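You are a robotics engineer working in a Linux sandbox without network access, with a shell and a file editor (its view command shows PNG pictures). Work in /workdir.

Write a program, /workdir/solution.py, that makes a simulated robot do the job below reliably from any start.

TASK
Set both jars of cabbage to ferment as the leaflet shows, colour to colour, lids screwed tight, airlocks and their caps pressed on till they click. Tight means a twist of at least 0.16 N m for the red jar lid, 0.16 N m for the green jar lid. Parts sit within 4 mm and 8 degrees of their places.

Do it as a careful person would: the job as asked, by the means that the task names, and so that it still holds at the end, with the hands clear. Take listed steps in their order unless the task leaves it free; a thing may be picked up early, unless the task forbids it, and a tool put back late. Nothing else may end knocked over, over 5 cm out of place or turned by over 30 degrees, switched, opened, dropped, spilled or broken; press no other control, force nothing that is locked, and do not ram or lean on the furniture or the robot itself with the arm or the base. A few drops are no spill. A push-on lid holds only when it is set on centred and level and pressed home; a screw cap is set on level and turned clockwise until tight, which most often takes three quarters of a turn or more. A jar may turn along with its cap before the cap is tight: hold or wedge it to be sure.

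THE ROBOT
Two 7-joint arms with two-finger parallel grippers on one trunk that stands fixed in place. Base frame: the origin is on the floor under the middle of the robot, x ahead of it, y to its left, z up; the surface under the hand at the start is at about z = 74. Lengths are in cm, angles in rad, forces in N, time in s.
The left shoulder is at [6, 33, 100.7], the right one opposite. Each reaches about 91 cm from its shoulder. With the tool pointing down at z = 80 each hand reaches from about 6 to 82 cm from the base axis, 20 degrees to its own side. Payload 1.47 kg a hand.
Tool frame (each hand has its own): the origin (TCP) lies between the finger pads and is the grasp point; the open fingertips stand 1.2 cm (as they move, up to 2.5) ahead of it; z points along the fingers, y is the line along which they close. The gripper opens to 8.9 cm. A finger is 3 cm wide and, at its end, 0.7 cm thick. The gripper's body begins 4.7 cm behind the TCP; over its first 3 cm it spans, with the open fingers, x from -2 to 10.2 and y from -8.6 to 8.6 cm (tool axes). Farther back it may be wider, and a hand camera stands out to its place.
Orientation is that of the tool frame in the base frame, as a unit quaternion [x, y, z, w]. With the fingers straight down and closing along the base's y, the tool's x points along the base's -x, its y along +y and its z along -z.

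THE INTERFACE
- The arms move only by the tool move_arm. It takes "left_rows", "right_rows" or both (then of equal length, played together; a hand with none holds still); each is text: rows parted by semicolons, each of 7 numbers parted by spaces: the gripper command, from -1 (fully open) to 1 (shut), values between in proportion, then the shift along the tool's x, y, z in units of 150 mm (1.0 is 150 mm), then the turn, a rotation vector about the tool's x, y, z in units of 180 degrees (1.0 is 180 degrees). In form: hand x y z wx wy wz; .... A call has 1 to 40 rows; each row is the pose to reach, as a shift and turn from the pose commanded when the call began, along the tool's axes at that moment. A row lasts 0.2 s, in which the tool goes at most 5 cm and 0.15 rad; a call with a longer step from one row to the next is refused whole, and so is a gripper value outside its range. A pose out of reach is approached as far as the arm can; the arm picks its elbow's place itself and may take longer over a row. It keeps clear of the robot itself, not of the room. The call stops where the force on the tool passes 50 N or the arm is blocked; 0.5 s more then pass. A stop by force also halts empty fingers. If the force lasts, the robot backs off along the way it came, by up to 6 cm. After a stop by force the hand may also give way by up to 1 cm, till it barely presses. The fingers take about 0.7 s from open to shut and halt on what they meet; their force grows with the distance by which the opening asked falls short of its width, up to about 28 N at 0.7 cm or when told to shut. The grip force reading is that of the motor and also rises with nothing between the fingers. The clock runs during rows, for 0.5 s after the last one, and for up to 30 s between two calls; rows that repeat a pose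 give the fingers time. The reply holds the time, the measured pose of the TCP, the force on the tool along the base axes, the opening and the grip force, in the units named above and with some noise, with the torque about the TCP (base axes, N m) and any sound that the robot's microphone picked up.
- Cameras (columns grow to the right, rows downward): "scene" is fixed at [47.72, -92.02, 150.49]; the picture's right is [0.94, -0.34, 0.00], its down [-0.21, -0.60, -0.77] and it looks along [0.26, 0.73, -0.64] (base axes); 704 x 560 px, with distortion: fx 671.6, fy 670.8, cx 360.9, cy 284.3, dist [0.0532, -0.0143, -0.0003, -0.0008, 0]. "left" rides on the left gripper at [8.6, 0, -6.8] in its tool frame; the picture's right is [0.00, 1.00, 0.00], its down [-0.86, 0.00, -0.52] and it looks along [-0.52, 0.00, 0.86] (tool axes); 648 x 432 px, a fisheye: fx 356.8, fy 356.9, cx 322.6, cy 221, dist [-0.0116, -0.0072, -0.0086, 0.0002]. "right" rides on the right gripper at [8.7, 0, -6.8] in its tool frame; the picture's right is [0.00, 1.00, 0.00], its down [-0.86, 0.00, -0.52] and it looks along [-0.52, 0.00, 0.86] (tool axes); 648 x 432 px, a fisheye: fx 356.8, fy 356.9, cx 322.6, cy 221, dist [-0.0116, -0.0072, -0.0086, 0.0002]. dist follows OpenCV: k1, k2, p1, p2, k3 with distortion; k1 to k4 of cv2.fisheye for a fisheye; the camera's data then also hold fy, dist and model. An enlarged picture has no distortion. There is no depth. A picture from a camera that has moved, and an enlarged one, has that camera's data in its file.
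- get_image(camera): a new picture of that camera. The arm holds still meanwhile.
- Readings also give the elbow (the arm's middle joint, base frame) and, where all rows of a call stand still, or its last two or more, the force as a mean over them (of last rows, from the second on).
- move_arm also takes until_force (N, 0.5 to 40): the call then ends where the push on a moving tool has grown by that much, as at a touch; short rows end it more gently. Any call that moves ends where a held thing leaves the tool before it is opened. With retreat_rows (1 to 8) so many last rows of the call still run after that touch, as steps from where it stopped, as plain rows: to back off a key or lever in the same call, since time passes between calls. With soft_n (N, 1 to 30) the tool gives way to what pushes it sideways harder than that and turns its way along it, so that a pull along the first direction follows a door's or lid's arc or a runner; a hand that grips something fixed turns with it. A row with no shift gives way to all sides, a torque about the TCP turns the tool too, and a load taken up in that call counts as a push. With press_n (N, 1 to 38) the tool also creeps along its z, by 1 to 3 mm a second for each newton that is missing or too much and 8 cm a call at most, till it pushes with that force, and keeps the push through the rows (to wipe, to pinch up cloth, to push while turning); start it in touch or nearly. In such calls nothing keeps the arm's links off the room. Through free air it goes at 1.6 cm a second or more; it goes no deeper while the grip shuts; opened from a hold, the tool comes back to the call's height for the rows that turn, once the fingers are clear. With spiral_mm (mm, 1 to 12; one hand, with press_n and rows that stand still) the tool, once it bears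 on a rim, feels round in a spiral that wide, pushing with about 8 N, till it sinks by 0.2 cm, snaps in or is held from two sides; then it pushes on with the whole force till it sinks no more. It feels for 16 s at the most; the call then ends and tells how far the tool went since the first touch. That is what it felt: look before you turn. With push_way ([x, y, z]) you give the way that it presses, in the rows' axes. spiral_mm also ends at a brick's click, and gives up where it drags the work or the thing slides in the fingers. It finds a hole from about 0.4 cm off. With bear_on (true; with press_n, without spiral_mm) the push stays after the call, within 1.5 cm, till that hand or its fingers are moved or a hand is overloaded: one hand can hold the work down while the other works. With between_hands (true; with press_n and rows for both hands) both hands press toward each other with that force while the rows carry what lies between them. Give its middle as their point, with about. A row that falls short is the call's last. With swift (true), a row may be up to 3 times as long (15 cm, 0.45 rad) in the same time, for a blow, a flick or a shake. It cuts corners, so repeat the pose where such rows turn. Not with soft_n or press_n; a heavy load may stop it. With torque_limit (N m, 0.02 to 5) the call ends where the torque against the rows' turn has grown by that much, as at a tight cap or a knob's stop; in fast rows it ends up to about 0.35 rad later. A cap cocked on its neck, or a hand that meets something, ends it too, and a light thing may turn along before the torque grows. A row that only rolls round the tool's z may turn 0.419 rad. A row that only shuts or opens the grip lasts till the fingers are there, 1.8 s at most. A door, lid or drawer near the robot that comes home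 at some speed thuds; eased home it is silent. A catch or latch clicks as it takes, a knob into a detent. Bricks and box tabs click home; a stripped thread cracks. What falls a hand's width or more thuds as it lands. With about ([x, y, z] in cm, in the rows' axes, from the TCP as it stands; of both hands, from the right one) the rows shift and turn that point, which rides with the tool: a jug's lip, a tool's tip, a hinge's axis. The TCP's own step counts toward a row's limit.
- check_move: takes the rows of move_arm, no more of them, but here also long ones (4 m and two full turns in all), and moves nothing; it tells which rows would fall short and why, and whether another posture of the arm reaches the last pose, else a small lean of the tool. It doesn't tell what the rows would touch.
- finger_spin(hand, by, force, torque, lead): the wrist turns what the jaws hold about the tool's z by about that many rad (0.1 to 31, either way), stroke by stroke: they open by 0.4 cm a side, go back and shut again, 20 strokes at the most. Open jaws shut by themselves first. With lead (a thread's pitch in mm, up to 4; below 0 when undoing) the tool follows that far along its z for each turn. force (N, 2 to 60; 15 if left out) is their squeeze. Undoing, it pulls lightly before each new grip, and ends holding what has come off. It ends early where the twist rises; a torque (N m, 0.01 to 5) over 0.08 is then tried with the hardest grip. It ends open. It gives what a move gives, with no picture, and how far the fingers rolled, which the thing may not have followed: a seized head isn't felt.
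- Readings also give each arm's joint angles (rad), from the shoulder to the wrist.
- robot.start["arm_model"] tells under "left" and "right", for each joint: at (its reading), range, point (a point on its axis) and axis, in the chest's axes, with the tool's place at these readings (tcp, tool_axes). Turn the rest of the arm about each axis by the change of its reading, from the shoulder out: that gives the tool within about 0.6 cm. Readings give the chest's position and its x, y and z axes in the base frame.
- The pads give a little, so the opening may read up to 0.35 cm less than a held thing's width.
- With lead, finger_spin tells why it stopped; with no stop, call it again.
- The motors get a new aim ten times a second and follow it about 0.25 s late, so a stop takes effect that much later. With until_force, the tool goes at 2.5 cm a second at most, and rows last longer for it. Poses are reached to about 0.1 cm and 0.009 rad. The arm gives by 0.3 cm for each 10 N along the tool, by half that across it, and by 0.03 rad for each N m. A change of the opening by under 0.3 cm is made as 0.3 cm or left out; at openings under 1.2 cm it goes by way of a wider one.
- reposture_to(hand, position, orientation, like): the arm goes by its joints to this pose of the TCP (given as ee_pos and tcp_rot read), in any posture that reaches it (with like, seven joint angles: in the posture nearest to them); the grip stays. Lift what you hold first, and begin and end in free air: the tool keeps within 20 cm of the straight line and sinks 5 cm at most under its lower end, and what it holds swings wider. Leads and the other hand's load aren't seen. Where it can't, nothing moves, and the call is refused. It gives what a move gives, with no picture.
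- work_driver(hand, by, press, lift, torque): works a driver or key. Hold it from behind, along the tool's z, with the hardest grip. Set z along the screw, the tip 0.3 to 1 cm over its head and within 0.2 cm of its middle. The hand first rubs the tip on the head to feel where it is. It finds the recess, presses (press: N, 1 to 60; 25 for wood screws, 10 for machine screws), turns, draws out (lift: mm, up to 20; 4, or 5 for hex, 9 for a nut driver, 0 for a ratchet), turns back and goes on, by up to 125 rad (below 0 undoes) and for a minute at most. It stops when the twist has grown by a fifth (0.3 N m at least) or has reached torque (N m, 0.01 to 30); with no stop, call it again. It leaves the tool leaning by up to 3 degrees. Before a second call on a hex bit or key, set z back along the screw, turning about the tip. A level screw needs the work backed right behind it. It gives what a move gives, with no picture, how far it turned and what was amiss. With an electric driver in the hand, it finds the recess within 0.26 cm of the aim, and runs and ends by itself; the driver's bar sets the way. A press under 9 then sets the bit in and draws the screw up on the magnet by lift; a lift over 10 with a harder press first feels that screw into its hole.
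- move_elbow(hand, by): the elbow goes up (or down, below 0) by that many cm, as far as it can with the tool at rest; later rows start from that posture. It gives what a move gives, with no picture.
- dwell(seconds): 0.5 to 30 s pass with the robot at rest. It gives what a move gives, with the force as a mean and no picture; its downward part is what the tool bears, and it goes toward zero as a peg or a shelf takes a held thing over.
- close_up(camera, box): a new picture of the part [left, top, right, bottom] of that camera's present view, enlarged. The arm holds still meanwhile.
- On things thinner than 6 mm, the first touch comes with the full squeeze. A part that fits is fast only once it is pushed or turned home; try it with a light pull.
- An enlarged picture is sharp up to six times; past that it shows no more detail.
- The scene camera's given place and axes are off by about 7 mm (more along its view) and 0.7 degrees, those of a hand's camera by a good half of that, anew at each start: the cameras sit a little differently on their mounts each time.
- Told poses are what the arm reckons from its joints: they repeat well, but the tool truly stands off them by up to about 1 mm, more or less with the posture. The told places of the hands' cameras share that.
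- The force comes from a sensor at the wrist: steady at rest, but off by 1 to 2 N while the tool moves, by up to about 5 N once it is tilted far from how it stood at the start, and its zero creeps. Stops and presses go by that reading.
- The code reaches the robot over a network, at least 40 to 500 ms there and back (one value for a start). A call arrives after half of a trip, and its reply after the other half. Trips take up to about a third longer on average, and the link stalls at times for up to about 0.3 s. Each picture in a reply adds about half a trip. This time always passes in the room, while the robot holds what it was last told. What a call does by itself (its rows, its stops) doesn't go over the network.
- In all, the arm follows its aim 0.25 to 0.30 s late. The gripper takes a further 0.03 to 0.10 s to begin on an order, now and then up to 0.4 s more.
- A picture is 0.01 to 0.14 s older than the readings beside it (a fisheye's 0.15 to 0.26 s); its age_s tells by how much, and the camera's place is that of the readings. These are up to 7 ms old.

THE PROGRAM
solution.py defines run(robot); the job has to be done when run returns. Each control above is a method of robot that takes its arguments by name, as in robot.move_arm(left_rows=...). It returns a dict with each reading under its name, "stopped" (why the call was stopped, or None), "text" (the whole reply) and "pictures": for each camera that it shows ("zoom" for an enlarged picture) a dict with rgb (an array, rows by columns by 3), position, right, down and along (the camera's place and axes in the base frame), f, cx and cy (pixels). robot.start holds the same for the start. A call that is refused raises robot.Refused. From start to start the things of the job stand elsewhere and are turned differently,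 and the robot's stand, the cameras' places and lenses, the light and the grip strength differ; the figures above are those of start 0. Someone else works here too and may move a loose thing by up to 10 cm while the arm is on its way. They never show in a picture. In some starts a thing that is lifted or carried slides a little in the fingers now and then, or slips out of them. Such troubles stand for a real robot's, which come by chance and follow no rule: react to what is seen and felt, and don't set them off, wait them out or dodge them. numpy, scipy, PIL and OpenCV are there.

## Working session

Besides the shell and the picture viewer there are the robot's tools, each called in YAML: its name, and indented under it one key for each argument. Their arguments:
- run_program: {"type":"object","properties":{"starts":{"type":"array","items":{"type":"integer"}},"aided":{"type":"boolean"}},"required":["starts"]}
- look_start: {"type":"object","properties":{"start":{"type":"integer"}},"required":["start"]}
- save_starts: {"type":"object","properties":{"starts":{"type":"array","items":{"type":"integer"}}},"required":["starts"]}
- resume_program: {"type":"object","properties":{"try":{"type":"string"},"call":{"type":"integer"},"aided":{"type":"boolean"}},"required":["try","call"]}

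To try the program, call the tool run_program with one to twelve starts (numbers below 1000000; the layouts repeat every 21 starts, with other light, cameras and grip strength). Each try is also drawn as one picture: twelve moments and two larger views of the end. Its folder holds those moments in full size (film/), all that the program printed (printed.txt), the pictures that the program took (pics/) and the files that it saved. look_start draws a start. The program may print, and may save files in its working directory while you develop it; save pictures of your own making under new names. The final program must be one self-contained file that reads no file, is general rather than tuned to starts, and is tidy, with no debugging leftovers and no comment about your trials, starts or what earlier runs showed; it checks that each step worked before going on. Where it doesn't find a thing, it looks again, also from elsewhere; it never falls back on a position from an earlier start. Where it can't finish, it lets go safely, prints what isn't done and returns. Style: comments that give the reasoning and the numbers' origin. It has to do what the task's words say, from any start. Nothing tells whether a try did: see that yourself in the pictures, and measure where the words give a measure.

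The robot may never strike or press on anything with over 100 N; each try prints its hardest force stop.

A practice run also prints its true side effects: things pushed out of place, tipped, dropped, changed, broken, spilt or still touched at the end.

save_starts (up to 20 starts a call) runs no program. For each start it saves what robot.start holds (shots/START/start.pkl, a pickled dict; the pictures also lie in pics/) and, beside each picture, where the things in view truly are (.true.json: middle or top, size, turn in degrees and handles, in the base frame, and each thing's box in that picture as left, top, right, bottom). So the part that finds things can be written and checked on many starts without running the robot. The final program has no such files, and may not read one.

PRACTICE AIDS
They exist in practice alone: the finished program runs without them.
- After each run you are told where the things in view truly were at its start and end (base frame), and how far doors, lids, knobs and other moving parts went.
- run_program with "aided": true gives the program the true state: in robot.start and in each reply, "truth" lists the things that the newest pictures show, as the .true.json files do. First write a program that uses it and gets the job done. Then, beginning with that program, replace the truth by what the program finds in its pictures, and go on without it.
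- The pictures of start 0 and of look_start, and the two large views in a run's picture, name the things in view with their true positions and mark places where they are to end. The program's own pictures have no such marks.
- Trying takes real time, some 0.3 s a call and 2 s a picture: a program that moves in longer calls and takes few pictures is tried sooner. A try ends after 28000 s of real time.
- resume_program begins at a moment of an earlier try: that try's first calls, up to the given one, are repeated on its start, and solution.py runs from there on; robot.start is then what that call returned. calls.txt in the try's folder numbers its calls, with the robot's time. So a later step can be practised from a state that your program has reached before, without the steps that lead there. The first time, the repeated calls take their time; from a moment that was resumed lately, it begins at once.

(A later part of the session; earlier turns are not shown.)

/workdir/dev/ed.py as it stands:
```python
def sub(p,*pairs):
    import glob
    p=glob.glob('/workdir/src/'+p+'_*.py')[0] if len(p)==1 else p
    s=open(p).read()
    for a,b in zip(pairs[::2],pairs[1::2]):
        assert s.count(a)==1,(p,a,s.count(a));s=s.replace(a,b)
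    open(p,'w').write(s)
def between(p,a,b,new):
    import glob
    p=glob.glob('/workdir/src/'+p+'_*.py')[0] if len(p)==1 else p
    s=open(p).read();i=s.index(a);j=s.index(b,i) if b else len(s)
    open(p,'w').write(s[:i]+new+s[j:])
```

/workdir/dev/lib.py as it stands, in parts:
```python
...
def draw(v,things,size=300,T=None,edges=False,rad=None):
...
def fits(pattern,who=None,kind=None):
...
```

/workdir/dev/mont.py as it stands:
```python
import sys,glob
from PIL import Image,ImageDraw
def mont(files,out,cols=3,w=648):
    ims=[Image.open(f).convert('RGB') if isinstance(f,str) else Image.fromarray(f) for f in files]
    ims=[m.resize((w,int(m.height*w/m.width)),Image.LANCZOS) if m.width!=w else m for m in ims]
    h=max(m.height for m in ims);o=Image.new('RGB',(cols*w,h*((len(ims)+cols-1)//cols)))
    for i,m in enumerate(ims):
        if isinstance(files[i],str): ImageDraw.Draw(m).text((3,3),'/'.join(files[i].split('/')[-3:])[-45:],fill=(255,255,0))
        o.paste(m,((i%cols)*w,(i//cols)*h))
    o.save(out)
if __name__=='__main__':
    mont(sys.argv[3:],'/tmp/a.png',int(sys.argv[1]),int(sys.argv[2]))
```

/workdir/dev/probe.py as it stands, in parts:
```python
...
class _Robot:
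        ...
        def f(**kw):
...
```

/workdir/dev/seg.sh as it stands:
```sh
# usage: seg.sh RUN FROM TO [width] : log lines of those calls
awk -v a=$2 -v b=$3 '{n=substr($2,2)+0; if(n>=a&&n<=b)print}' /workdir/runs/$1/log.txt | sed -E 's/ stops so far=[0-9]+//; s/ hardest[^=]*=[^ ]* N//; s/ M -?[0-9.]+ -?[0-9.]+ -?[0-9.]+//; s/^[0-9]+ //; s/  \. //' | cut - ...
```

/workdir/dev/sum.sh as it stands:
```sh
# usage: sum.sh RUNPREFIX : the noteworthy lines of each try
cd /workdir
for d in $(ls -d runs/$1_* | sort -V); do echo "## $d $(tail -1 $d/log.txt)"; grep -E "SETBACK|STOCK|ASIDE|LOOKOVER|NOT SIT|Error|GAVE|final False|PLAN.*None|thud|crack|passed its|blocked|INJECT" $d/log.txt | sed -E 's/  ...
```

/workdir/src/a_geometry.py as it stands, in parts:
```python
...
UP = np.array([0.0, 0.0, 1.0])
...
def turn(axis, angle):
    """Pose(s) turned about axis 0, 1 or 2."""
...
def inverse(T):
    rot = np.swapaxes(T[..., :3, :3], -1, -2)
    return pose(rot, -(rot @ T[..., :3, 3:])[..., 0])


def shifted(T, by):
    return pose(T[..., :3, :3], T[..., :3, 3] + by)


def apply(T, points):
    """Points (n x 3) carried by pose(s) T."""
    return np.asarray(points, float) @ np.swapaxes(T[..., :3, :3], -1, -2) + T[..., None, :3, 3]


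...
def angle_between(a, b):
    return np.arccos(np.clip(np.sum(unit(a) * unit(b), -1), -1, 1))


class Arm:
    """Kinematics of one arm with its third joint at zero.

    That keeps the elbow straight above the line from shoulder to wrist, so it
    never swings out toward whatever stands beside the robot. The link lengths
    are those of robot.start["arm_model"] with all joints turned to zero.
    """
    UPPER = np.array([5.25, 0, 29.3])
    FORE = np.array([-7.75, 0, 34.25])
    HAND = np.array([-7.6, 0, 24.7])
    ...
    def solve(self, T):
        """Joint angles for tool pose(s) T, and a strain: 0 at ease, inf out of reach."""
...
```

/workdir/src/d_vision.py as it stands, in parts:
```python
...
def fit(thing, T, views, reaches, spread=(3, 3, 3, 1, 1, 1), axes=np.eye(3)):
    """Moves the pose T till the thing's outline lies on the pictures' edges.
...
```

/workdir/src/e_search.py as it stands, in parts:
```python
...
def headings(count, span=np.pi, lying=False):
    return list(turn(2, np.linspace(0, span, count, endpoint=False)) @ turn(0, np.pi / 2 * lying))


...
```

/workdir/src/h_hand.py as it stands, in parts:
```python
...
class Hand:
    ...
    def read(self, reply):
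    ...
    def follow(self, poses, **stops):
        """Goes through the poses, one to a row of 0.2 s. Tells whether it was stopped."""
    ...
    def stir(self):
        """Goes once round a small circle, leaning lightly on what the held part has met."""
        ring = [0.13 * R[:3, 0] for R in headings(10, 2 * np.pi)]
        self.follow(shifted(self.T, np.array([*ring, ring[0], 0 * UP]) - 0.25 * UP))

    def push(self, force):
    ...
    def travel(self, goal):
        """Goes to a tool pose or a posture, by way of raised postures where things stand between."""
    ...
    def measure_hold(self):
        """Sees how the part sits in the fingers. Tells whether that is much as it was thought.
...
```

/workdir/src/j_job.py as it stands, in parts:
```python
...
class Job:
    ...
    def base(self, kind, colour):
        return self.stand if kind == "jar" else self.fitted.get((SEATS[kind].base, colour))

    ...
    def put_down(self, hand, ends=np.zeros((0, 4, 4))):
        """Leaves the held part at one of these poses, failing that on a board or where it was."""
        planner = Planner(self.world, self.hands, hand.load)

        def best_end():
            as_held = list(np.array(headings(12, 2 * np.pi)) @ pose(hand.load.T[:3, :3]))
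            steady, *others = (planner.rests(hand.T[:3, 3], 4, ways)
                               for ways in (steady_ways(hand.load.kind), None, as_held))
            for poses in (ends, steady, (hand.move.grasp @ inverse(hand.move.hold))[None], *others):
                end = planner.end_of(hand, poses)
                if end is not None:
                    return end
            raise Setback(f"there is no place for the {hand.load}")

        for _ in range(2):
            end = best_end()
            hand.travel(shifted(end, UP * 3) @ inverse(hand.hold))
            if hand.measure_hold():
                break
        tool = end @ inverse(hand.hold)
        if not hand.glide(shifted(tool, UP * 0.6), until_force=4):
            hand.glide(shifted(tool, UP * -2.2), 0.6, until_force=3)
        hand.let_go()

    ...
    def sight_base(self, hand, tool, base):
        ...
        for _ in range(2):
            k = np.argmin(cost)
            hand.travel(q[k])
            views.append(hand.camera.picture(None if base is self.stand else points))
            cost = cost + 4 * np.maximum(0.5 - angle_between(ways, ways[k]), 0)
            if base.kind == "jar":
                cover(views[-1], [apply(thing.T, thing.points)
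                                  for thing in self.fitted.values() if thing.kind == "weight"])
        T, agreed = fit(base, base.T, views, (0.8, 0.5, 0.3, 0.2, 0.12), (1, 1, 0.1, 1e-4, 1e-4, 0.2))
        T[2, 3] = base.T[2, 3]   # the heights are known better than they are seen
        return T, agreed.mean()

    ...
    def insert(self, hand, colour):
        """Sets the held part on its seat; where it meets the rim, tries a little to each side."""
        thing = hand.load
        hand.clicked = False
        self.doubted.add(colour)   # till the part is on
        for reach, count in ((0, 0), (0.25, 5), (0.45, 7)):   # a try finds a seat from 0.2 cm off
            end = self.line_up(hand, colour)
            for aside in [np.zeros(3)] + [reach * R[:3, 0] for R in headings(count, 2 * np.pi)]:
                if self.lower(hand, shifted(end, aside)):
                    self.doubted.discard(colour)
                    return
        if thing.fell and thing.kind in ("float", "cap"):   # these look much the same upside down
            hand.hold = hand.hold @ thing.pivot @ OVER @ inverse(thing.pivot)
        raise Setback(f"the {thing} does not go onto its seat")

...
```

run_program:
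  starts: [53,60,62,63,64,65,66,67,68,69,70,71]
  aided: true

```text
start 53: the program ran to its end; ended at 1016 s after 510 calls; force stops 0; side effects: none; picture: runs/023_start53/film.png
truly, at the start (base frame, cm): jar stand middle [65.8, -10.3, 75.6], turned -94.0 degrees; red cabbage jar middle [58.2, 44.7, 77.5], turned 1.0 degrees; glass weight middle [57.2, 8.5, 77.1], turned 41.0 degrees; airlock float middle [62.1, 20.3, 77.5], turned -90.0 degrees; white cabbage jar middle [72.0, -63.3, 77.5], turned -6.0 degrees; glass weight middle [57.0, -52.3, 77.1], turned 37.0 degrees; airlock float middle [60.8, -40.3, 77.5], turned -87.0 degrees; red jar lid middle [69.0, -33.2, 76.9], turned -51.0 degrees; red airlock middle [82.7, 26.0, 75.6], turned -58.0 degrees; red airlock cap middle [47.6, -18.4, 74.7], turned 19.0 degrees; green jar lid middle [45.6, 9.6, 76.4], turned -148.0 degrees; green airlock middle [64.7, -60.5, 75.6], turned 93.0 degrees; green airlock cap middle [43.8, 24.3, 74.7], turned -79.0 degrees; fermenting set left board middle [61.1, 20.3, 74.8], turned -90.0 degrees; fermenting set right board middle [59.8, -40.3, 74.8], turned -87.0 degrees
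truly, at the end (base frame, cm): jar stand middle [65.5, -10.3, 75.6], turned -100.0 degrees; red cabbage jar middle [66.6, -4.1, 82.0], turned 79.0 degrees; glass weight middle [66.7, -4.0, 87.0], turned 18.0 degrees; white cabbage jar middle [64.5, -16.4, 82.0], turned 79.0 degrees; glass weight middle [64.6, -16.4, 87.0], turned 34.0 degrees; red jar lid middle [66.6, -4.1, 88.8], turned -37.0 degrees; red airlock middle [66.6, -4.1, 92.6], turned -142.0 degrees; red airlock cap middle [66.6, -4.1, 95.8], turned 58.0 degrees; green jar lid middle [64.5, -16.4, 88.8], turned 179.0 degrees; green airlock middle [64.5, -16.4, 92.6], turned 153.0 degrees; green airlock cap middle [64.5, -16.4, 95.8], turned -83.0 degrees
Setback: the green jar slipped out of the fingers.
Setback: the red airlock has moved.
Both jars are set up.

start 60: the program ran to its end; ended at 895 s after 471 calls; force stops 0; side effects: none; picture: runs/023_start60/film.png
truly, at the start (base frame, cm): jar stand middle [65.8, -4.5, 75.6], turned -110.0 degrees; red cabbage jar middle [67.8, 45.9, 80.8], turned -31.0 degrees; glass weight middle [51.1, -4.7, 75.5], turned 109.0 degrees; airlock float middle [64.2, 28.9, 77.5], turned -91.0 degrees; white cabbage jar middle [90.3, -42.7, 77.5], turned -92.0 degrees; glass weight middle [45.1, -24.8, 75.5], turned -60.0 degrees; airlock float middle [64.7, -34.5, 77.5], turned -91.0 degrees; red jar lid middle [54.4, -30.5, 76.9], turned 100.0 degrees; red airlock middle [72.3, 35.8, 78.1], turned -91.0 degrees; red airlock cap middle [70.6, -31.8, 76.3], turned -162.0 degrees; green jar lid middle [48.5, 8.5, 75.3], turned 17.0 degrees; green airlock middle [65.9, -49.2, 75.6], turned -83.0 degrees; green airlock cap middle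 [69.7, 25.4, 76.3], turned 21.0 degrees; fermenting set left board middle [63.2, 28.9, 74.8], turned -91.0 degrees; fermenting set right board middle [63.7, -34.5, 74.8], turned -91.0 degrees
truly, at the end (base frame, cm): jar stand middle [65.8, -4.4, 75.6], turned -112.0 degrees; red cabbage jar middle [68.0, 1.4, 82.0], turned -111.0 degrees; glass weight middle [68.1, 1.3, 87.0], turned 52.0 degrees; white cabbage jar middle [63.5, -10.2, 82.0], turned 67.0 degrees; glass weight middle [63.5, -10.3, 87.0], turned 22.0 degrees; red jar lid middle [68.0, 1.4, 88.8], turned 66.0 degrees; red airlock middle [68.0, 1.4, 92.6], turned -122.0 degrees; red airlock cap middle [68.0, 1.4, 95.8], turned -107.0 degrees; green jar lid middle [63.5, -10.2, 88.8], turned -16.0 degrees; green airlock middle [63.4, -10.2, 92.6], turned 104.0 degrees; green airlock cap middle [63.4, -10.2, 95.8], turned 14.0 degrees
Setback: the weight slipped out of the fingers.
Both jars are set up.

start 62: the program ran to its end; ended at 775 s after 401 calls; force stops 0; side effects: none; picture: runs/023_start62/film.png
truly, at the start (base frame, cm): jar stand middle [60.7, -3.0, 75.6], turned -95.0 degrees; red cabbage jar middle [47.0, 7.3, 80.8], turned -107.0 degrees; glass weight middle [70.7, 18.5, 77.1], turned -48.0 degrees; airlock float middle [63.0, 28.5, 77.5], turned -89.0 degrees; white cabbage jar middle [70.9, -32.1, 82.4], turned 73.0 degrees; glass weight middle [63.1, -44.4, 77.1], turned 173.0 degrees; airlock float middle [64.2, -32.5, 77.5], turned -92.0 degrees; red jar lid middle [45.1, -36.8, 75.3], turned 146.0 degrees; red airlock middle [72.1, 1.1, 75.6], turned 118.0 degrees; red airlock cap middle [56.0, -31.2, 76.3], turned 49.0 degrees;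 green jar lid middle [47.5, 38.3, 76.9], turned 92.0 degrees; green airlock middle [66.3, -53.2, 75.6], turned -126.0 degrees; green airlock cap middle [59.2, 34.1, 76.3], turned -29.0 degrees; fermenting set right board middle [63.2, -32.4, 74.8], turned -92.0 degrees; fermenting set left board middle [62.0, 28.5, 74.8], turned -89.0 degrees; fermenting set leaflet middle [91.9, -1.6, 87.3], turned -92.0 degrees
truly, at the end (base frame, cm): jar stand middle [60.5, -3.0, 75.6], turned -98.0 degrees; red cabbage jar middle [61.4, 3.2, 82.0], turned -98.0 degrees; glass weight middle [61.5, 3.1, 87.0], turned -55.0 degrees; white cabbage jar middle [59.8, -9.2, 82.0], turned 83.0 degrees; glass weight middle [59.9, -9.1, 87.0], turned -157.0 degrees; red jar lid middle [61.4, 3.2, 88.8], turned 176.0 degrees; red airlock middle [61.4, 3.2, 92.6], turned -132.0 degrees; red airlock cap middle [61.4, 3.2, 95.8], turned -10.0 degrees; green jar lid middle [59.8, -9.2, 88.8], turned 25.0 degrees; green airlock middle [59.8, -9.2, 92.6], turned -61.0 degrees; green airlock cap middle [59.8, -9.2, 95.8], turned -27.0 degrees
Setback: the green lid has moved.
Both jars are set up.

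start 63: the program ran to its end; ended at 941 s after 565 calls; force stops 0; side effects: none; picture: runs/023_start63/film.png
truly, at the start (base frame, cm): jar stand middle [63.5, -9.0, 75.6], turned -90.0 degrees; red cabbage jar middle [52.3, 14.6, 82.4], turned -35.0 degrees; glass weight middle [48.2, 0.1, 75.5], turned 88.0 degrees; airlock float middle [65.0, 22.8, 77.5], turned -90.0 degrees; white cabbage jar middle [54.3, -44.6, 82.4], turned 178.0 degrees; glass weight middle [62.4, -33.8, 77.1], turned 91.0 degrees; airlock float middle [64.5, -38.5, 77.5], turned -90.0 degrees; red jar lid middle [74.5, -9.8, 75.3], turned -156.0 degrees; red airlock middle [45.8, 28.9, 75.6], turned 105.0 degrees; red airlock cap middle [71.7, -38.3, 76.3], turned -12.0 degrees; green jar lid middle [51.8, -19.2, 75.3], turned 50.0 degrees; green airlock middle [88.8, -54.3, 75.6], turned -128.0 degrees; green airlock cap middle [61.5, 29.0, 76.3], turned 1.0 degrees; fermenting set right board middle [63.5, -38.5, 74.8], turned -90.0 degrees; fermenting set left board middle [64.0, 22.8, 74.8], turned -90.0 degrees
truly, at the end (base frame, cm): jar stand middle [62.8, -9.0, 75.6], turned -95.0 degrees; red cabbage jar middle [63.5, -2.8, 82.0], turned -97.0 degrees; glass weight middle [63.5, -2.7, 87.0], turned 40.0 degrees; white cabbage jar middle [62.2, -15.1, 82.0], turned -96.0 degrees; glass weight middle [62.3, -15.0, 87.0], turned 113.0 degrees; red jar lid middle [63.5, -2.8, 88.8], turned -147.0 degrees; red airlock middle [63.5, -2.8, 92.6], turned 79.0 degrees; red airlock cap middle [63.5, -2.8, 95.8], turned 3.0 degrees; green jar lid middle [62.2, -15.1, 88.8], turned 86.0 degrees; green airlock middle [62.2, -15.1, 92.6], turned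 -117.0 degrees; green airlock cap middle [62.2, -15.1, 95.8], turned -12.0 degrees
Setback: the red lid has moved.
Setback: the green lid does not go onto its seat.
Both jars are set up.

start 64: the program ran to its end; ended at 823 s after 460 calls; force stops 0; side effects: none; picture: runs/023_start64/film.png
truly, at the start (base frame, cm): jar stand middle [64.2, -2.8, 75.6], turned -89.0 degrees; red cabbage jar middle [49.2, 27.7, 82.4], turned -114.0 degrees; glass weight middle [78.5, 40.5, 75.5], turned 64.0 degrees; airlock float middle [64.5, 25.5, 77.5], turned -90.0 degrees; white cabbage jar middle [49.9, -4.1, 80.8], turned 104.0 degrees; glass weight middle [53.4, -14.1, 75.5], turned -9.0 degrees; airlock float middle [64.5, -33.5, 77.5], turned -90.0 degrees; red jar lid middle [66.3, -50.5, 75.3], turned 110.0 degrees; red airlock middle [47.6, 4.9, 75.6], turned 129.0 degrees; red airlock cap middle [67.2, -28.3, 76.3], turned -60.0 degrees; green jar lid middle [74.6, 17.6, 76.9], turned -4.0 degrees; green airlock middle [73.9, -10.0, 75.6], turned -75.0 degrees; green airlock cap middle [62.1, 40.9, 74.7], turned -178.0 degrees; fermenting set left board middle [63.5, 25.5, 74.8], turned -90.0 degrees; fermenting set right board middle [63.5, -33.5, 74.8], turned -90.0 degrees
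truly, at the end (base frame, cm): jar stand middle [64.1, -2.7, 75.6], turned -91.0 degrees; red cabbage jar middle [64.2, 3.5, 82.0], turned -90.0 degrees; glass weight middle [64.0, -9.0, 87.0], turned -32.0 degrees; white cabbage jar middle [64.0, -9.0, 82.0], turned 87.0 degrees; glass weight middle [64.3, 3.6, 87.0], turned 0.0 degrees; red jar lid middle [64.2, 3.5, 88.8], turned 160.0 degrees; red airlock middle [64.2, 3.5, 92.6], turned 135.0 degrees; red airlock cap middle [64.2, 3.5, 95.8], turned -18.0 degrees; green jar lid middle [64.0, -9.0, 88.8], turned -34.0 degrees; green airlock middle [64.0, -9.0, 92.6], turned -107.0 degrees; green airlock cap middle [64.0, -9.0, 95.8], turned 91.0 degrees
Setback: the red lid has moved.
Setback: out of reach.
Both jars are set up.

start 65: the program ran to its end; ended at 968 s after 512 calls; force stops 0; side effects: none; picture: runs/023_start65/film.png
truly, at the start (base frame, cm): jar stand middle [62.1, -3.9, 75.6], turned -93.0 degrees; red cabbage jar middle [49.2, 30.6, 82.4], turned 146.0 degrees; glass weight middle [77.1, -1.0, 75.5], turned 176.0 degrees; airlock float middle [64.1, 24.9, 77.5], turned -88.0 degrees; white cabbage jar middle [50.4, -14.5, 80.8], turned -15.0 degrees; glass weight middle [80.7, -46.0, 76.3], turned -46.0 degrees; airlock float middle [64.5, -33.5, 77.5], turned -90.0 degrees; red jar lid middle [46.9, 0.5, 75.3], turned 156.0 degrees; red airlock middle [74.3, 7.1, 75.6], turned 177.0 degrees; red airlock cap middle [56.0, -42.4, 76.3], turned 165.0 degrees; green jar lid middle [75.3, 28.8, 76.9], turned -107.0 degrees; green airlock middle [46.4, -39.1, 75.6], turned 95.0 degrees; green airlock cap middle [69.0, 42.0, 74.7], turned -142.0 degrees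; fermenting set left board middle [63.1, 24.9, 74.8], turned -88.0 degrees; fermenting set right board middle [63.5, -33.5, 74.8], turned -90.0 degrees
truly, at the end (base frame, cm): jar stand middle [62.0, -3.8, 75.6], turned -96.0 degrees; red cabbage jar middle [62.6, 2.3, 82.0], turned 84.0 degrees; glass weight middle [62.7, 2.4, 87.0], turned 146.0 degrees; white cabbage jar middle [61.5, -10.0, 82.0], turned -97.0 degrees; glass weight middle [61.6, -10.1, 87.0], turned -38.0 degrees; red jar lid middle [62.6, 2.3, 88.8], turned 158.0 degrees; red airlock middle [62.6, 2.3, 92.6], turned 66.0 degrees; red airlock cap middle [62.6, 2.3, 95.8], turned 176.0 degrees; green jar lid middle [61.5, -10.0, 88.8], turned -97.0 degrees; green airlock middle [61.5, -10.0, 92.6], turned -81.0 degrees; green airlock cap middle [61.5, -10.0, 95.8], turned 140.0 degrees
Setback: the weight slipped out of the fingers.
Both jars are set up.

start 66: the program ran to its end; ended at 991 s after 551 calls; force stops 0; side effects: none; picture: runs/023_start66/film.png
truly, at the start (base frame, cm): jar stand middle [68.5, 1.0, 75.6], turned -90.0 degrees; red cabbage jar middle [94.3, 33.2, 77.0], turned -80.0 degrees; glass weight middle [74.8, 22.4, 77.1], turned -56.0 degrees; airlock float middle [69.5, 30.5, 77.5], turned -90.0 degrees; white cabbage jar middle [79.9, 6.8, 80.8], turned 103.0 degrees; glass weight middle [57.3, -6.0, 75.5], turned 108.0 degrees; airlock float middle [67.4, -29.7, 77.5], turned -99.0 degrees; red jar lid middle [64.9, -17.5, 76.9], turned 71.0 degrees; red airlock middle [53.2, 7.9, 75.6], turned 149.0 degrees; red airlock cap middle [49.7, -32.6, 75.7], turned 69.0 degrees; green jar lid middle [70.2, 39.7, 76.9], turned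 85.0 degrees; green airlock middle [80.3, -3.4, 75.6], turned -105.0 degrees; green airlock cap middle [55.0, 34.3, 76.3], turned 29.0 degrees; fermenting set right board middle [66.5, -29.5, 74.8], turned -99.0 degrees
truly, at the end (base frame, cm): jar stand middle [68.4, 1.0, 75.6], turned -93.0 degrees; red cabbage jar middle [68.7, 7.1, 82.0], turned -93.0 degrees; glass weight middle [68.7, 7.3, 87.0], turned -48.0 degrees; white cabbage jar middle [68.0, -5.2, 82.0], turned 86.0 degrees; glass weight middle [68.1, -5.3, 87.0], turned 71.0 degrees; red jar lid middle [68.7, 7.1, 88.8], turned 108.0 degrees; red airlock middle [68.7, 7.1, 92.6], turned 74.0 degrees; red airlock cap middle [68.7, 7.1, 95.8], turned -126.0 degrees; green jar lid middle [68.0, -5.2, 88.8], turned 81.0 degrees; green airlock middle [68.0, -5.2, 92.6], turned -153.0 degrees; green airlock cap middle [68.0, -5.2, 95.8], turned 63.0 degrees
Setback: the weight has moved.
Both jars are set up.

start 67: the program ran to its end; ended at 822 s after 415 calls; force stops 0; side effects: none; picture: runs/023_start67/film.png
truly, at the start (base frame, cm): jar stand middle [64.9, -14.1, 75.6], turned -90.0 degrees; red cabbage jar middle [47.3, -0.8, 80.8], turned -81.0 degrees; glass weight middle [52.7, -12.6, 75.5], turned -21.0 degrees; airlock float middle [64.5, 15.5, 77.5], turned -90.0 degrees; white cabbage jar middle [88.4, -53.9, 77.0], turned -96.0 degrees; glass weight middle [59.8, -52.6, 77.1], turned -65.0 degrees; airlock float middle [64.1, -42.9, 77.5], turned -89.0 degrees; red jar lid middle [46.7, -33.0, 76.4], turned 54.0 degrees; red airlock middle [76.9, 38.3, 75.6], turned 144.0 degrees; red airlock cap middle [69.9, -53.3, 76.3], turned 84.0 degrees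; green jar lid middle [57.4, 3.9, 76.9], turned 159.0 degrees; green airlock middle [80.4, -62.3, 75.6], turned -3.0 degrees; green airlock cap middle [70.4, 25.0, 76.3], turned 12.0 degrees; fermenting set right board middle [63.1, -42.9, 74.8], turned -89.0 degrees; fermenting set left board middle [63.5, 15.5, 74.8], turned -90.0 degrees
truly, at the end (base frame, cm): jar stand middle [64.9, -14.1, 75.6], turned -91.0 degrees; red cabbage jar middle [64.9, -8.0, 82.0], turned -91.0 degrees; glass weight middle [65.0, -8.0, 87.0], turned -28.0 degrees; white cabbage jar middle [64.7, -20.4, 82.0], turned -92.0 degrees; glass weight middle [64.8, -20.4, 87.0], turned -3.0 degrees; red jar lid middle [64.9, -8.0, 88.8], turned 176.0 degrees; red airlock middle [64.9, -8.0, 92.6], turned 69.0 degrees; red airlock cap middle [64.9, -8.0, 95.8], turned 88.0 degrees; green jar lid middle [64.7, -20.4, 88.8], turned 134.0 degrees; green airlock middle [64.7, -20.3, 92.6], turned -79.0 degrees; green airlock cap middle [64.7, -20.3, 95.8], turned 26.0 degrees
Both jars are set up.

start 68: the program ran to its end; ended at 692 s after 392 calls; force stops 0; side effects: none; picture: runs/023_start68/film.png
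truly, at the start (base frame, cm): jar stand middle [64.3, -12.9, 75.6], turned -98.0 degrees; red cabbage jar middle [58.0, 9.3, 82.4], turned -151.0 degrees; glass weight middle [49.7, 6.0, 76.3], turned 0.0 degrees; airlock float middle [63.9, 19.6, 77.5], turned -94.0 degrees; white cabbage jar middle [49.1, -48.3, 82.4], turned -136.0 degrees; glass weight middle [44.8, -23.9, 75.5], turned -76.0 degrees; airlock float middle [61.0, -40.9, 77.5], turned -90.0 degrees; red jar lid middle [61.0, -47.3, 76.9], turned -103.0 degrees; red airlock middle [85.4, 30.3, 75.6], turned 76.0 degrees; red airlock cap middle [75.0, -53.8, 75.6], turned 115.0 degrees; green jar lid middle [48.4, -3.5, 75.3], turned -178.0 degrees; green airlock middle [67.1, -57.6, 75.6], turned -161.0 degrees; green airlock cap middle [56.4, 27.0, 76.3], turned -147.0 degrees; fermenting set right board middle [60.0, -40.9, 74.8], turned -90.0 degrees; fermenting set left board middle [62.9, 19.7, 74.8], turned -94.0 degrees
truly, at the end (base frame, cm): jar stand middle [64.3, -12.9, 75.6], turned -98.0 degrees; red cabbage jar middle [65.1, -6.8, 82.0], turned -98.0 degrees; glass weight middle [65.3, -6.8, 87.0], turned -8.0 degrees; white cabbage jar middle [63.5, -19.1, 82.0], turned -99.0 degrees; glass weight middle [63.7, -19.0, 87.0], turned -129.0 degrees; red jar lid middle [65.1, -6.8, 88.8], turned -44.0 degrees; red airlock middle [65.1, -6.8, 92.6], turned -11.0 degrees; red airlock cap middle [65.1, -6.8, 95.8], turned 150.0 degrees; green jar lid middle [63.5, -19.1, 88.8], turned 158.0 degrees; green airlock middle [63.5, -19.1, 92.6], turned -88.0 degrees; green airlock cap middle [63.5, -19.1, 95.8], turned 166.0 degrees
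Both jars are set up.

start 69: the program ran to its end; ended at 771 s after 402 calls; force stops 0; side effects: none; picture: runs/023_start69/film.png
truly, at the start (base frame, cm): jar stand middle [63.5, 1.0, 75.6], turned -90.0 degrees; red cabbage jar middle [51.4, 35.0, 82.4], turned -173.0 degrees; glass weight middle [53.2, -6.5, 75.5], turned 30.0 degrees; airlock float middle [63.2, 30.5, 77.5], turned -83.0 degrees; white cabbage jar middle [75.1, 2.4, 80.8], turned -121.0 degrees; glass weight middle [57.2, -39.2, 77.1], turned 6.0 degrees; airlock float middle [62.8, -27.8, 77.5], turned -90.0 degrees; red jar lid middle [50.1, -39.1, 76.9], turned 88.0 degrees; red airlock middle [79.6, 42.8, 75.6], turned 74.0 degrees; red airlock cap middle [49.5, -26.6, 76.3], turned 61.0 degrees; green jar lid middle [51.2, 4.2, 75.3], turned -53.0 degrees; green airlock middle [76.9, -49.3, 75.6], turned -39.0 degrees; green airlock cap middle [61.5, 44.1, 75.7], turned -161.0 degrees; fermenting set right board middle [61.8, -27.8, 74.8], turned -90.0 degrees; fermenting set left board middle [62.2, 30.4, 74.8], turned -83.0 degrees
truly, at the end (base frame, cm): jar stand middle [63.5, 1.0, 75.6], turned -91.0 degrees; red cabbage jar middle [63.5, 7.2, 82.0], turned 90.0 degrees; glass weight middle [63.5, 7.2, 87.0], turned 61.0 degrees; white cabbage jar middle [63.5, -5.3, 82.0], turned -92.0 degrees; glass weight middle [63.5, -5.3, 87.0], turned 28.0 degrees; red jar lid middle [63.5, 7.2, 88.8], turned 84.0 degrees; red airlock cap middle [63.5, 7.2, 95.8], turned 103.0 degrees; green jar lid middle [63.5, -5.3, 88.8], turned -86.0 degrees; green airlock middle [63.5, -5.3, 92.6], turned -71.0 degrees; green airlock cap middle [63.5, -5.3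, 95.8], turned 110.0 degrees
Both jars are set up.

start 70: the program ran to its end; ended at 716 s after 384 calls; force stops 0; side effects: none; picture: runs/023_start70/film.png
truly, at the start (base frame, cm): jar stand middle [65.9, 6.1, 75.6], turned -86.0 degrees; red cabbage jar middle [82.1, 41.9, 80.8], turned 124.0 degrees; glass weight middle [71.4, 44.7, 77.1], turned 69.0 degrees; airlock float middle [64.5, 35.5, 77.5], turned -90.0 degrees; white cabbage jar middle [67.8, -16.0, 82.4], turned -45.0 degrees; glass weight middle [66.1, -33.1, 77.1], turned 137.0 degrees; airlock float middle [63.1, -27.3, 77.5], turned -88.0 degrees; red jar lid middle [48.1, -15.5, 76.4], turned 169.0 degrees; red airlock middle [43.3, 28.4, 75.6], turned 143.0 degrees; red airlock cap middle [68.8, -41.3, 75.6], turned -13.0 degrees; green jar lid middle [49.6, 14.5, 75.3], turned 144.0 degrees; green airlock middle [83.7, -34.3, 75.6], turned -88.0 degrees; green airlock cap middle [64.9, 47.8, 76.3], turned 104.0 degrees; fermenting set left board middle [63.5, 35.5, 74.8], turned -90.0 degrees; fermenting set right board middle [62.1, -27.4, 74.8], turned -88.0 degrees
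truly, at the end (base frame, cm): jar stand middle [65.8, 6.1, 75.6], turned -88.0 degrees; red cabbage jar middle [65.6, 12.3, 82.0], turned 92.0 degrees; glass weight middle [65.7, 12.3, 87.0], turned 16.0 degrees; white cabbage jar middle [66.0, -0.1, 82.0], turned -89.0 degrees; glass weight middle [66.1, -0.1, 87.0], turned -178.0 degrees; red jar lid middle [65.6, 12.3, 88.8], turned -163.0 degrees; red airlock middle [65.6, 12.3, 92.6], turned 156.0 degrees; red airlock cap middle [65.6, 12.3, 95.8], turned 85.0 degrees; green jar lid middle [66.0, -0.1, 88.8], turned 124.0 degrees; green airlock middle [66.0, -0.1, 92.6], turned 93.0 degrees; green airlock cap middle [66.0, -0.1, 95.8], turned 46.0 degrees
Both jars are set up.

start 71: the program ran to its end; ended at 851 s after 452 calls; force stops 0; side effects: none; picture: runs/023_start71/film.png
truly, at the start (base frame, cm): jar stand middle [65.6, -2.1, 75.6], turned -95.0 degrees; red cabbage jar middle [68.4, 41.7, 82.4], turned 15.0 degrees; glass weight middle [48.5, 16.2, 76.5], turned -51.0 degrees; airlock float middle [64.1, 29.4, 77.5], turned -94.0 degrees; white cabbage jar middle [74.8, -25.3, 82.4], turned -171.0 degrees; glass weight middle [52.4, -16.9, 75.5], turned -98.0 degrees; airlock float middle [62.9, -36.2, 77.5], turned -92.0 degrees; red jar lid middle [48.3, -39.4, 76.9], turned -19.0 degrees; red airlock middle [46.2, 34.2, 75.6], turned -173.0 degrees; red airlock cap middle [45.0, -18.5, 74.7], turned 1.0 degrees; green jar lid middle [51.1, 3.4, 75.3], turned 102.0 degrees; green airlock middle [61.1, -55.3, 75.6], turned 175.0 degrees; green airlock cap middle [59.4, 37.9, 76.3], turned 70.0 degrees; fermenting set left board middle [63.1, 29.5, 74.8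], turned -94.0 degrees; fermenting set right board middle [61.9, -36.2, 74.8], turned -92.0 degrees
truly, at the end (base frame, cm): jar stand middle [65.6, -2.1, 75.6], turned -95.0 degrees; red cabbage jar middle [66.2, 4.1, 82.0], turned -96.0 degrees; glass weight middle [66.2, 4.1, 87.0], turned -23.0 degrees; white cabbage jar middle [65.1, -8.4, 82.0], turned -95.0 degrees; glass weight middle [65.2, -8.5, 87.0], turned -141.0 degrees; red jar lid middle [66.2, 4.1, 88.8], turned 86.0 degrees; red airlock middle [66.2, 4.1, 92.6], turned 32.0 degrees; red airlock cap middle [66.2, 4.1, 95.8], turned 4.0 degrees; green jar lid middle [65.1, -8.4, 88.8], turned 90.0 degrees; green airlock middle [65.1, -8.4, 92.6], turned 71.0 degrees; green airlock cap middle [65.1, -8.4, 95.8], turned 71.0 degrees
Setback: the float has moved.
Both jars are set up.
```

```bash
cd /workdir; bash dev/sum.sh 023 100 | grep -v "^## .*\(67\|68\|69\|70\|71\)" | grep -v "final False" | head -50
```

```text
## runs/023_start53 1016 c508 END cpu 90
238 c105 SETBACK the green jar slipped out of the fingers
241 c107 ==== LOOKOVER green
654 c294 SETBACK the red airlock has moved
252 c113 SETBACK the weight slipped out of the fingers
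255 c115 ==== LOOKOVER red
70 c31 ==== ASIDE red airlock
389 c182 SETBACK the green lid has moved
## runs/023_start63 941 c565 END cpu 73
67 c31 ==== ASIDE red lid
105 c38 SETBACK the red lid has moved
506 c281 SETBACK the green lid does not go onto its seat
519 c290 ==== LOOKOVER green
535 c301 NOT SITTING green jar
lid green:16 probes; 
274 c143 SETBACK the red lid has moved
559 c282 SETBACK out of reach
576 c291 ==== LOOKOVER green
283 c139   . r repo 81.47 -45.58 101.32 w 0.0 stopped= the held thing left the tool; the commanded p
285 c140 SETBACK the weight slipped out of the fingers
## runs/023_start66 991 c550 END cpu 79
65 c31 ==== ASIDE green airlock
272 c134 SETBACK the weight has moved
lid red:8 probes; 
644 c315 SETBACK the float has moved
```

```bash
cd /workdir; awk '/==== STEP lid green/{p=1} /==== STEP airlock/{p=0} p' runs/023_start63/log.txt | grep -v "  \. " | cut -c1-125; grep -B7 -A1 "out of reach" runs/023_start64/log.txt | cut -c1-125
```

```text
339 c170 ==== STEP lid green
347 c175 locate green lid 0.83 d -0.0 -0.1 -0.0 at 51.9 -19.1 75.3 t0 err 0.06 0.13 -0.00 t0
347 c175 PLAN green lid right tilt 0 hold 0 w5.95 open 7.6 final True cost 0.5
351 c178 grasp green lid 0.79 n68 d 0.04 -0.00 0.01 r0.2 at 51.9 -19.1 75.3 t0 err 0.11 0.13 0.01 t0
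364 c186 sight_base green jar 0.19 n156 d -0.23 -0.08 -0.11 r1.5 at 63.3 -15.2 81.9 t0 err 0.99 0.01 -0.06 t0
364 c188 measure_hold green lid 0.87 n59 d 0.12 0.12 0.07 r0.3 at 61.7 -22.9 93.0 t0 err 0.07 0.11 0.04 t0
382 c199 sight_base green jar 0.20 n207 d -0.14 -0.03 -0.00 r1.6 at 63.4 -15.1 82.0 t0 err 1.08 0.06 0.05 t0
382 c201 measure_hold green lid 0.87 n59 d 0.03 0.08 -0.00 r0.3 at 67.5 -23.1 93.0 t0 err 0.11 0.06 0.01 t0
438 c237 sight_base green jar 0.17 n153 d -0.02 -0.02 -0.04 r3.0 at 63.5 -15.1 82.0 t0 err 1.21 0.08 0.01 t0
438 c239 measure_hold green lid 0.82 n59 d -0.04 -0.04 0.01 r0.7 at 63.5 -21.2 93.0 t1 err 0.02 0.09 0.08 t1
506 c281 SETBACK the green lid does not go onto its seat
512 c286 measure_hold green lid 0.85 n61 d 0.07 -0.00 0.01 r1.5 at 55.2 15.9 80.0 t2 err 0.17 0.08 0.09 t2
519 c290 ==== LOOKOVER green
526 c296 sits green jar 0.08 n189 d 0.23 0.07 0.16 r2.4 at 63.5 -15.2 82.2 t2 err 1.25 0.04 0.21 t0
535 c301 sits green jar 0.13 n307 d 0.06 0.50 -0.23 r3.9 at 63.4 -14.6 81.8 t2 err 1.12 0.57 -0.19 t0
535 c301 NOT SITTING green jar
542 c306 locate stand 0.49 d -0.6 -0.1 0.0 at 62.9 -9.0 75.6 t0 err 0.13 0.02 -0.00 t0
551 c310 sits green jar 0.44 n248 d 0.07 0.03 -0.03 r3.4 at 62.5 -15.2 82.0 t1 err 0.17 0.02 0.02 t0
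551 c310 ==== STEP lid green
558 c315 locate green lid 0.88 d -0.2 -0.1 -0.2 at 54.9 15.9 76.9 t0 err 0.00 0.12 -0.00 t0
558 c315 PLAN green lid right tilt 0 hold 0 w5.95 open 7.6 final True cost 0.5
566 c319 grasp green lid 0.89 n68 d 0.08 0.04 0.02 r0.1 at 55.0 16.0 76.9 t0 err 0.09 0.16 0.02 t0
579 c327 sight_base green jar 0.53 n203 d -0.04 0.13 -0.02 r0.1 at 62.4 -15.0 82.0 t0 err 0.11 0.17 0.03 t0
579 c329 measure_hold green lid 0.85 n59 d 0.06 0.13 -0.01 r0.3 at 66.5 -23.0 93.1 t0 err 0.09 0.10 0.06 t0
621 c340 sits green lid 0.89 n68 d -0.19 0.02 0.04 r4.1 at 62.2 -15.0 88.9 t1 err 0.02 0.07 0.06 t0
546 c275   . r repo 69.24 -11.64 99.98 F -0.1 0.7 -0.6 M -0.08 0.00 0.02 w 3.17
546 c275 REFUSED reposture_to {'position': '67.78 -15.05 107.00', 'like': '-0.12 1.07 0.00 0.92 1.65 2.06 1.23'}
554 c276   . r move 67.74 -15.05 107.08 F 0.5 0.7 0.1 M -0.03 0.00 0.06 w 3.17
556 c277   . r repo 66.40 -10.48 96.36 F 0.3 1.1 0.0 M -0.01 0.01 0.06 w 3.17
559 c279   . r move 62.30 -12.47 94.30 F 0.2 1.2 0.0 M -0.01 0.01 0.04 w 3.17
559 c280 sight_base green lid 0.43 n86 d -0.20 0.29 0.25 r14.0 at 63.7 -8.8 89.1 t0 err -0.29 0.24 0.27 t0
559 c282 measure_hold green airlock 0.50 n43 d -0.20 0.10 -0.01 r0.4 at 61.6 -11.0 94.4 t0 err -0.25 0.10 0.13 t0
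559 c282 SETBACK out of reach
563 c283   . r move 62.27 -12.47 98.27 F 0.0 1.3 0.2 M -0.03 0.01 0.01 w 3.17 un=8
```

```bash
cd /workdir; for s in 63 53 66; do awk '/==== STEP lid red/{p=1} /==== STEP airlock/{p=0} p' runs/023_start$s/log.txt | grep -E -B1 " fing |sight_base|sits.*lid" | grep -v "^--" | grep -v " repo " | sed -E 's/ hardest.*//; s/stopped=.*rolled/rolled/' | cut -c1-135 | awk -v s=$s '(s==63 && NR<7) || s!=63' | grep -E "sight_base|fing|sits"; echo; done; cat > /tmp/t1.py <<'E'
exec(open('dev/lib.py').read())
rng=np.random.default_rng(0);res={}
for d in fits('023_*','sight_base'):
    th=d['thing']
    if d['true'] is None or th.kind=='stand': continue
    c=np.array(d['true']['centre']);err=lambda T:np.linalg.norm((apply(T,[th.middle])[0]-c)[:2])
    for off in(0,1.3):
        T0=shifted(th.T,off*turn(2,rng.uniform(0,6.3))[:3,0])
        fs=[fit(th,shifted(T0,s),d['views'],*d['args']) for s in[np.zeros(3)]+[1.1*R[:3,0] for R in headings(6,2*np.pi)]]
        b=max(fs,key=lambda f:f[1].mean()+.04*(f is fs[0]))
        res.setdefault((th.kind,off),[]).append((err(fs[0][0]),err(b[0])))
for k,v in res.items(): v=np.sort(v,0);print(k,len(v),'single',np.median(v[:,0]).round(2),v[-4:,0].round(2),'multi',np.median(v[:,1]).round(2),v[-4:,1].round(2))
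E
python3 /tmp/t1.py
```

```text
292 c159 sight_base red jar 0.34 n182 d 0.03 0.03 -0.12 r1.2 at 63.6 -2.5 81.9 t0 err 0.07 0.20 -0.07 t0
337 c167   . r fing 63.61 -2.74 90.13 F -0.7 -0.6 -0.1 M 0.09 -0.11 0.01 w 7.28 by=10 rolled=6.266 strokes=5
339 c170 sits red lid 0.94 n68 d -0.04 -0.19 0.07 r4.3 at 63.5 -2.7 88.9 t0 err 0.04 0.10 0.09 t0

470 c222 sight_base red jar 0.24 n163 d -0.09 0.11 -0.41 r0.2 at 65.7 -4.2 81.6 t0 err -0.42 -0.17 -0.36 t0
492 c234 sight_base red jar 0.42 n149 d 0.33 0.12 -0.09 r0.8 at 66.0 -4.0 82.0 t0 err -0.09 -0.05 -0.04 t0
539 c242   . r fing 66.20 -4.10 90.15 F 0.3 0.3 0.4 M -0.03 0.05 0.00 w 7.28 by=10 rolled=6.283 strokes=5
542 c245 sits red lid 0.93 n68 d 0.20 -0.08 0.13 r0.4 at 66.2 -4.1 89.0 t0 err -0.09 -0.03 0.15 t0
570 c261 sight_base green jar 0.24 n170 d -0.63 0.13 -0.06 r4.7 at 64.8 -16.5 82.0 t0 err 0.17 0.00 -0.01 t0
589 c274 sight_base green jar 0.31 n155 d -0.30 0.05 -0.06 r0.5 at 64.5 -16.4 82.0 t0 err -0.13 0.05 -0.01 t0
637 c282   . r fing 64.42 -16.52 90.11 F 0.0 0.2 0.2 M -0.02 0.01 0.00 w 7.37 by=10 rolled=6.161 strokes=5
639 c285 sits green lid 0.93 n68 d -0.15 -0.07 0.13 r0.9 at 64.3 -16.5 89.0 t0 err -0.08 -0.02 0.15 t0

391 c203 sight_base red jar 0.42 n220 d 0.17 -0.22 -0.22 r0.3 at 68.8 7.4 81.8 t0 err 0.16 0.14 -0.17 t0
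413 c215 sight_base red jar 0.40 n214 d -0.19 -0.12 -0.03 r0.3 at 68.6 7.3 82.0 t0 err -0.03 0.02 0.02 t0
481 c260 sight_base red jar 0.43 n198 d -0.01 0.01 -0.03 r0.2 at 68.6 7.3 82.0 t0 err 0.06 0.12 0.02 t0
535 c270   . l fing 68.49 7.25 90.07 F -0.2 0.2 0.1 M -0.02 -0.04 0.01 w 7.33 by=10 rolled=5.969 strokes=4
537 c273 sits red lid 0.88 n68 d 0.02 -0.13 0.13 r1.1 at 68.6 7.2 88.9 t0 err -0.02 -0.01 0.15 t0
588 c310 sight_base green jar 0.27 n175 d -0.13 0.04 0.07 r2.7 at 68.6 -5.2 82.1 t0 err 0.36 -0.05 0.12 t0
609 c322 sight_base green jar 0.26 n185 d -0.20 -0.14 0.02 r2.9 at 68.4 -5.3 82.1 t0 err 0.16 -0.19 0.07 t0
663 c332   . r fing 68.10 -5.22 89.99 F -0.5 -0.2 -0.5 M 0.03 -0.07 0.02 w 7.23 by=10 rolled=6.248 strokes=5
665 c335 sits green lid 0.90 n68 d -0.31 -0.06 0.04 r1.0 at 68.1 -5.3 88.9 t0 err 0.06 -0.15 0.06 t0

('jar', 0) 56 single 0.15 [0.53 1.   1.05 1.19] multi 0.15 [0.36 0.38 0.53 1.  ]
('jar', 1.3) 56 single 0.97 [1.51 1.81 1.89 2.18] multi 0.14 [0.45 0.77 1.01 1.81]
('lid', 0) 25 single 0.12 [0.21 0.22 0.24 0.38] multi 0.12 [0.21 0.22 0.24 0.38]
('lid', 1.3) 25 single 0.91 [1.32 1.33 1.42 1.55] multi 0.12 [0.22 0.23 0.24 0.36]
('airlock', 0) 48 single 0.12 [0.24 0.27 0.29 0.35] multi 0.12 [0.24 0.27 0.29 0.35]
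('airlock', 1.3) 48 single 1.1 [1.41 1.47 1.5  1.51] multi 0.12 [0.24 0.28 0.29 0.35]
```

```bash
cd /workdir; cat > /tmp/e.py <<'E'
exec(open('/workdir/dev/ed.py').read())
sub('j','''        T, agreed = fit(base, base.T, views, (0.8, 0.5, 0.3, 0.2, 0.12), (1, 1, 0.1, 1e-4, 1e-4, 0.2))
''','''        # The stand may have turned a little under the twist of a lid.
        T, agreed = max((fit(base, shifted(base.T, aside), views, (0.8, 0.5, 0.3, 0.2, 0.12),
                             (1, 1, 0.1, 1e-4, 1e-4, 0.2)) for aside in rosette(1.1, 6)),
                        key=lambda trial: trial[1].mean() - 0.03 * np.linalg.norm(trial[0] - base.T))
''','''for aside in [np.zeros(3)] + [reach * R[:3, 0] for R in headings(count, 2 * np.pi)]:''','''for aside in rosette(reach, count):''',
'''            if hand.measure_hold():
                hand.travel(shifted(end, over) @ inverse(hand.hold))
                return end
''','''            unchanged = hand.measure_hold()
            tool = shifted(end, over) @ inverse(hand.hold)
            if unchanged and np.isfinite(hand.arm.solve(tool)[1]):
                hand.travel(tool)
                return end
''')
sub('h','''        ring = [0.13 * R[:3, 0] for R in headings(10, 2 * np.pi)]
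        self.follow(shifted(self.T, np.array([*ring, ring[0], 0 * UP]) - 0.25 * UP))
''','''        middle, *ring = shifted(self.T, rosette(0.13, 10) - 0.25 * UP)
        self.follow([*ring, ring[0], middle])
''')
sub('a','''class Arm:
''','''def rosette(radius, count):
    """Level shifts: none, and then so many round a circle."""
    angles = np.linspace(0, 2 * np.pi, count, endpoint=False)
    return np.vstack([np.zeros(3), radius * turn(2, angles)[:, :3, 0]])


class Arm:
''')
E
grep -q "def rosette" src/a_geometry.py || python3 /tmp/e.py; grep -c rosette src/*.py | grep -v ":0"; bash dev/seg.sh 023_start66 204 222 120 | grep -v " repo "; echo ...; bash dev/seg.sh 023_start66 260 269 120 | grep -v " repo "
```

```text
src/a_geometry.py:1
src/h_hand.py:1
src/j_job.py:2
c205 measure_hold red lid 0.51 n62 d 0.09 -0.28 -0.18 r4.6 at 60.8 11.5 90.8 t5 err 0.22 0.05 0.07 t17
c206 l move 68.54 7.78 92.44 F 0.1 0.2 -0.3 w 6.11
c207 l move 68.49 7.67 92.18 F 0.7 0.5 3.5 w 6.11
c208 l move 68.49 7.67 92.17 F 0.0 0.5 0.7 w 6.11 un=3 stopped=FORCE
c209 l move 68.52 7.58 92.17 F 2.1 -0.4 2.8 w 6.11
c210 l move 68.49 7.61 92.17 F 0.6 0.4 1.7 w 6.11 un=4 stopped=FORCE
c211 l move 68.49 7.60 92.18 F 1.5 0.1 3.0 w 6.11
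c212 l move 68.42 7.74 97.08 F 0.3 0.1 -0.3 w 6.11
c214 l move 60.43 9.67 92.33 F 0.0 0.1 0.0 w 6.11
c215 sight_base red jar 0.40 n214 d -0.19 -0.12 -0.03 r0.3 at 68.6 7.3 82.0 t0 err -0.03 0.02 0.02 t0
c217 measure_hold red lid 0.55 n61 d -0.11 0.02 0.03 r3.3 at 60.7 9.4 91.0 t3 err 0.09 -0.02 0.03 t13
c218 l move 68.28 7.56 92.31 F -0.1 0.3 0.0 w 6.11
c219 l move 68.32 7.66 91.99 F -0.1 0.1 1.3 w 6.11
c220 l move 68.31 7.70 92.00 F 1.1 0.1 2.9 w 6.11
c221 l move 68.32 7.67 92.01 F 0.8 1.1 3.9 w 6.11
c222 l move 68.23 7.67 92.03 F 0.4 0.5 1.5 w 6.11 un=3 stopped=FORCE
...
c260 sight_base red jar 0.43 n198 d -0.01 0.01 -0.03 r0.2 at 68.6 7.3 82.0 t0 err 0.06 0.12 0.02 t0
c262 measure_hold red lid 0.62 n61 d -0.09 0.05 0.02 r2.8 at 58.5 7.3 91.0 t2 err 0.02 0.08 0.03 t9
c263 l move 68.23 7.69 92.27 F -0.2 0.3 0.2 w 6.11
c264 l move 68.17 7.57 91.81 F -0.1 0.2 0.3 w 6.11
c265 l move 68.18 7.54 91.52 F 0.7 -0.2 -0.1 w 6.11 un=3 stopped=FORCE
c266 l move 68.20 7.53 91.38 F 0.9 -0.2 0.3 w 6.11
c267 l move 68.24 7.55 90.64 F 1.1 -0.3 1.2 w 6.11 un=4 stopped=FORCE
c268 l move 68.14 7.60 90.66 F -0.1 0.2 0.3 w 8.89
c269 l move 68.61 7.24 90.46 F -0.2 0.2 0.3 w 8.89
```

```bash
cd /workdir; bash dev/seg.sh 023_start66 188 201 120 | grep -v " repo "; cat > /tmp/t1.py <<'E'
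exec(open('dev/lib.py').read())
ims=[]
for d in fits('023_start66','measure_hold','lid'):
    if d['n']>206: break
    th=d['thing'];V=d['views'];print(d['true']['centre'],d['true']['tilt'])
    T,a=fit(th,th.T,V,(.9,.6,.4,.2,.12),(.8,.8,.8,.3,.3,.3));print(a.mean(),np.degrees(angle_between(T[:3,2],UP)),V[0].carrier[:3,:3].T@T[:3,2])
    ims+=[draw(v,th,220,T=t,edges=False) for t in(th.T,T) for v in V]
mont(ims,'/tmp/a.png',4,220)
E
python3 /tmp/t1.py
```

```text
c190 locate red lid 0.92 d 0.0 -0.1 -0.0 at 65.0 -17.6 76.9 t0 err 0.08 -0.12 -0.00 t0
c190 PLAN red lid left tilt 17 hold 0 w5.95 open 8.9 final True cost 0.6
c192 l move 37.71 36.11 114.38 F 0.0 0.3 0.1 w 8.89
c195 grasp red lid 0.89 n69 d -0.01 0.17 0.05 r0.1 at 65.0 -17.5 77.0 t0 err 0.07 0.04 0.05 t0
c196 l move 65.00 -17.56 78.21 F -0.4 0.5 0.4 w 8.89 un=6
c197 l move 65.17 -17.28 78.23 F -1.9 6.3 2.4 w 6.11
c198 l move 65.00 -17.56 81.16 F -0.4 0.3 0.2 w 6.11
[60.6, 11.4, 90.7] 17
0.6268130130349913 17.45559725574947 [-0.001 -0.295 -0.955]
```

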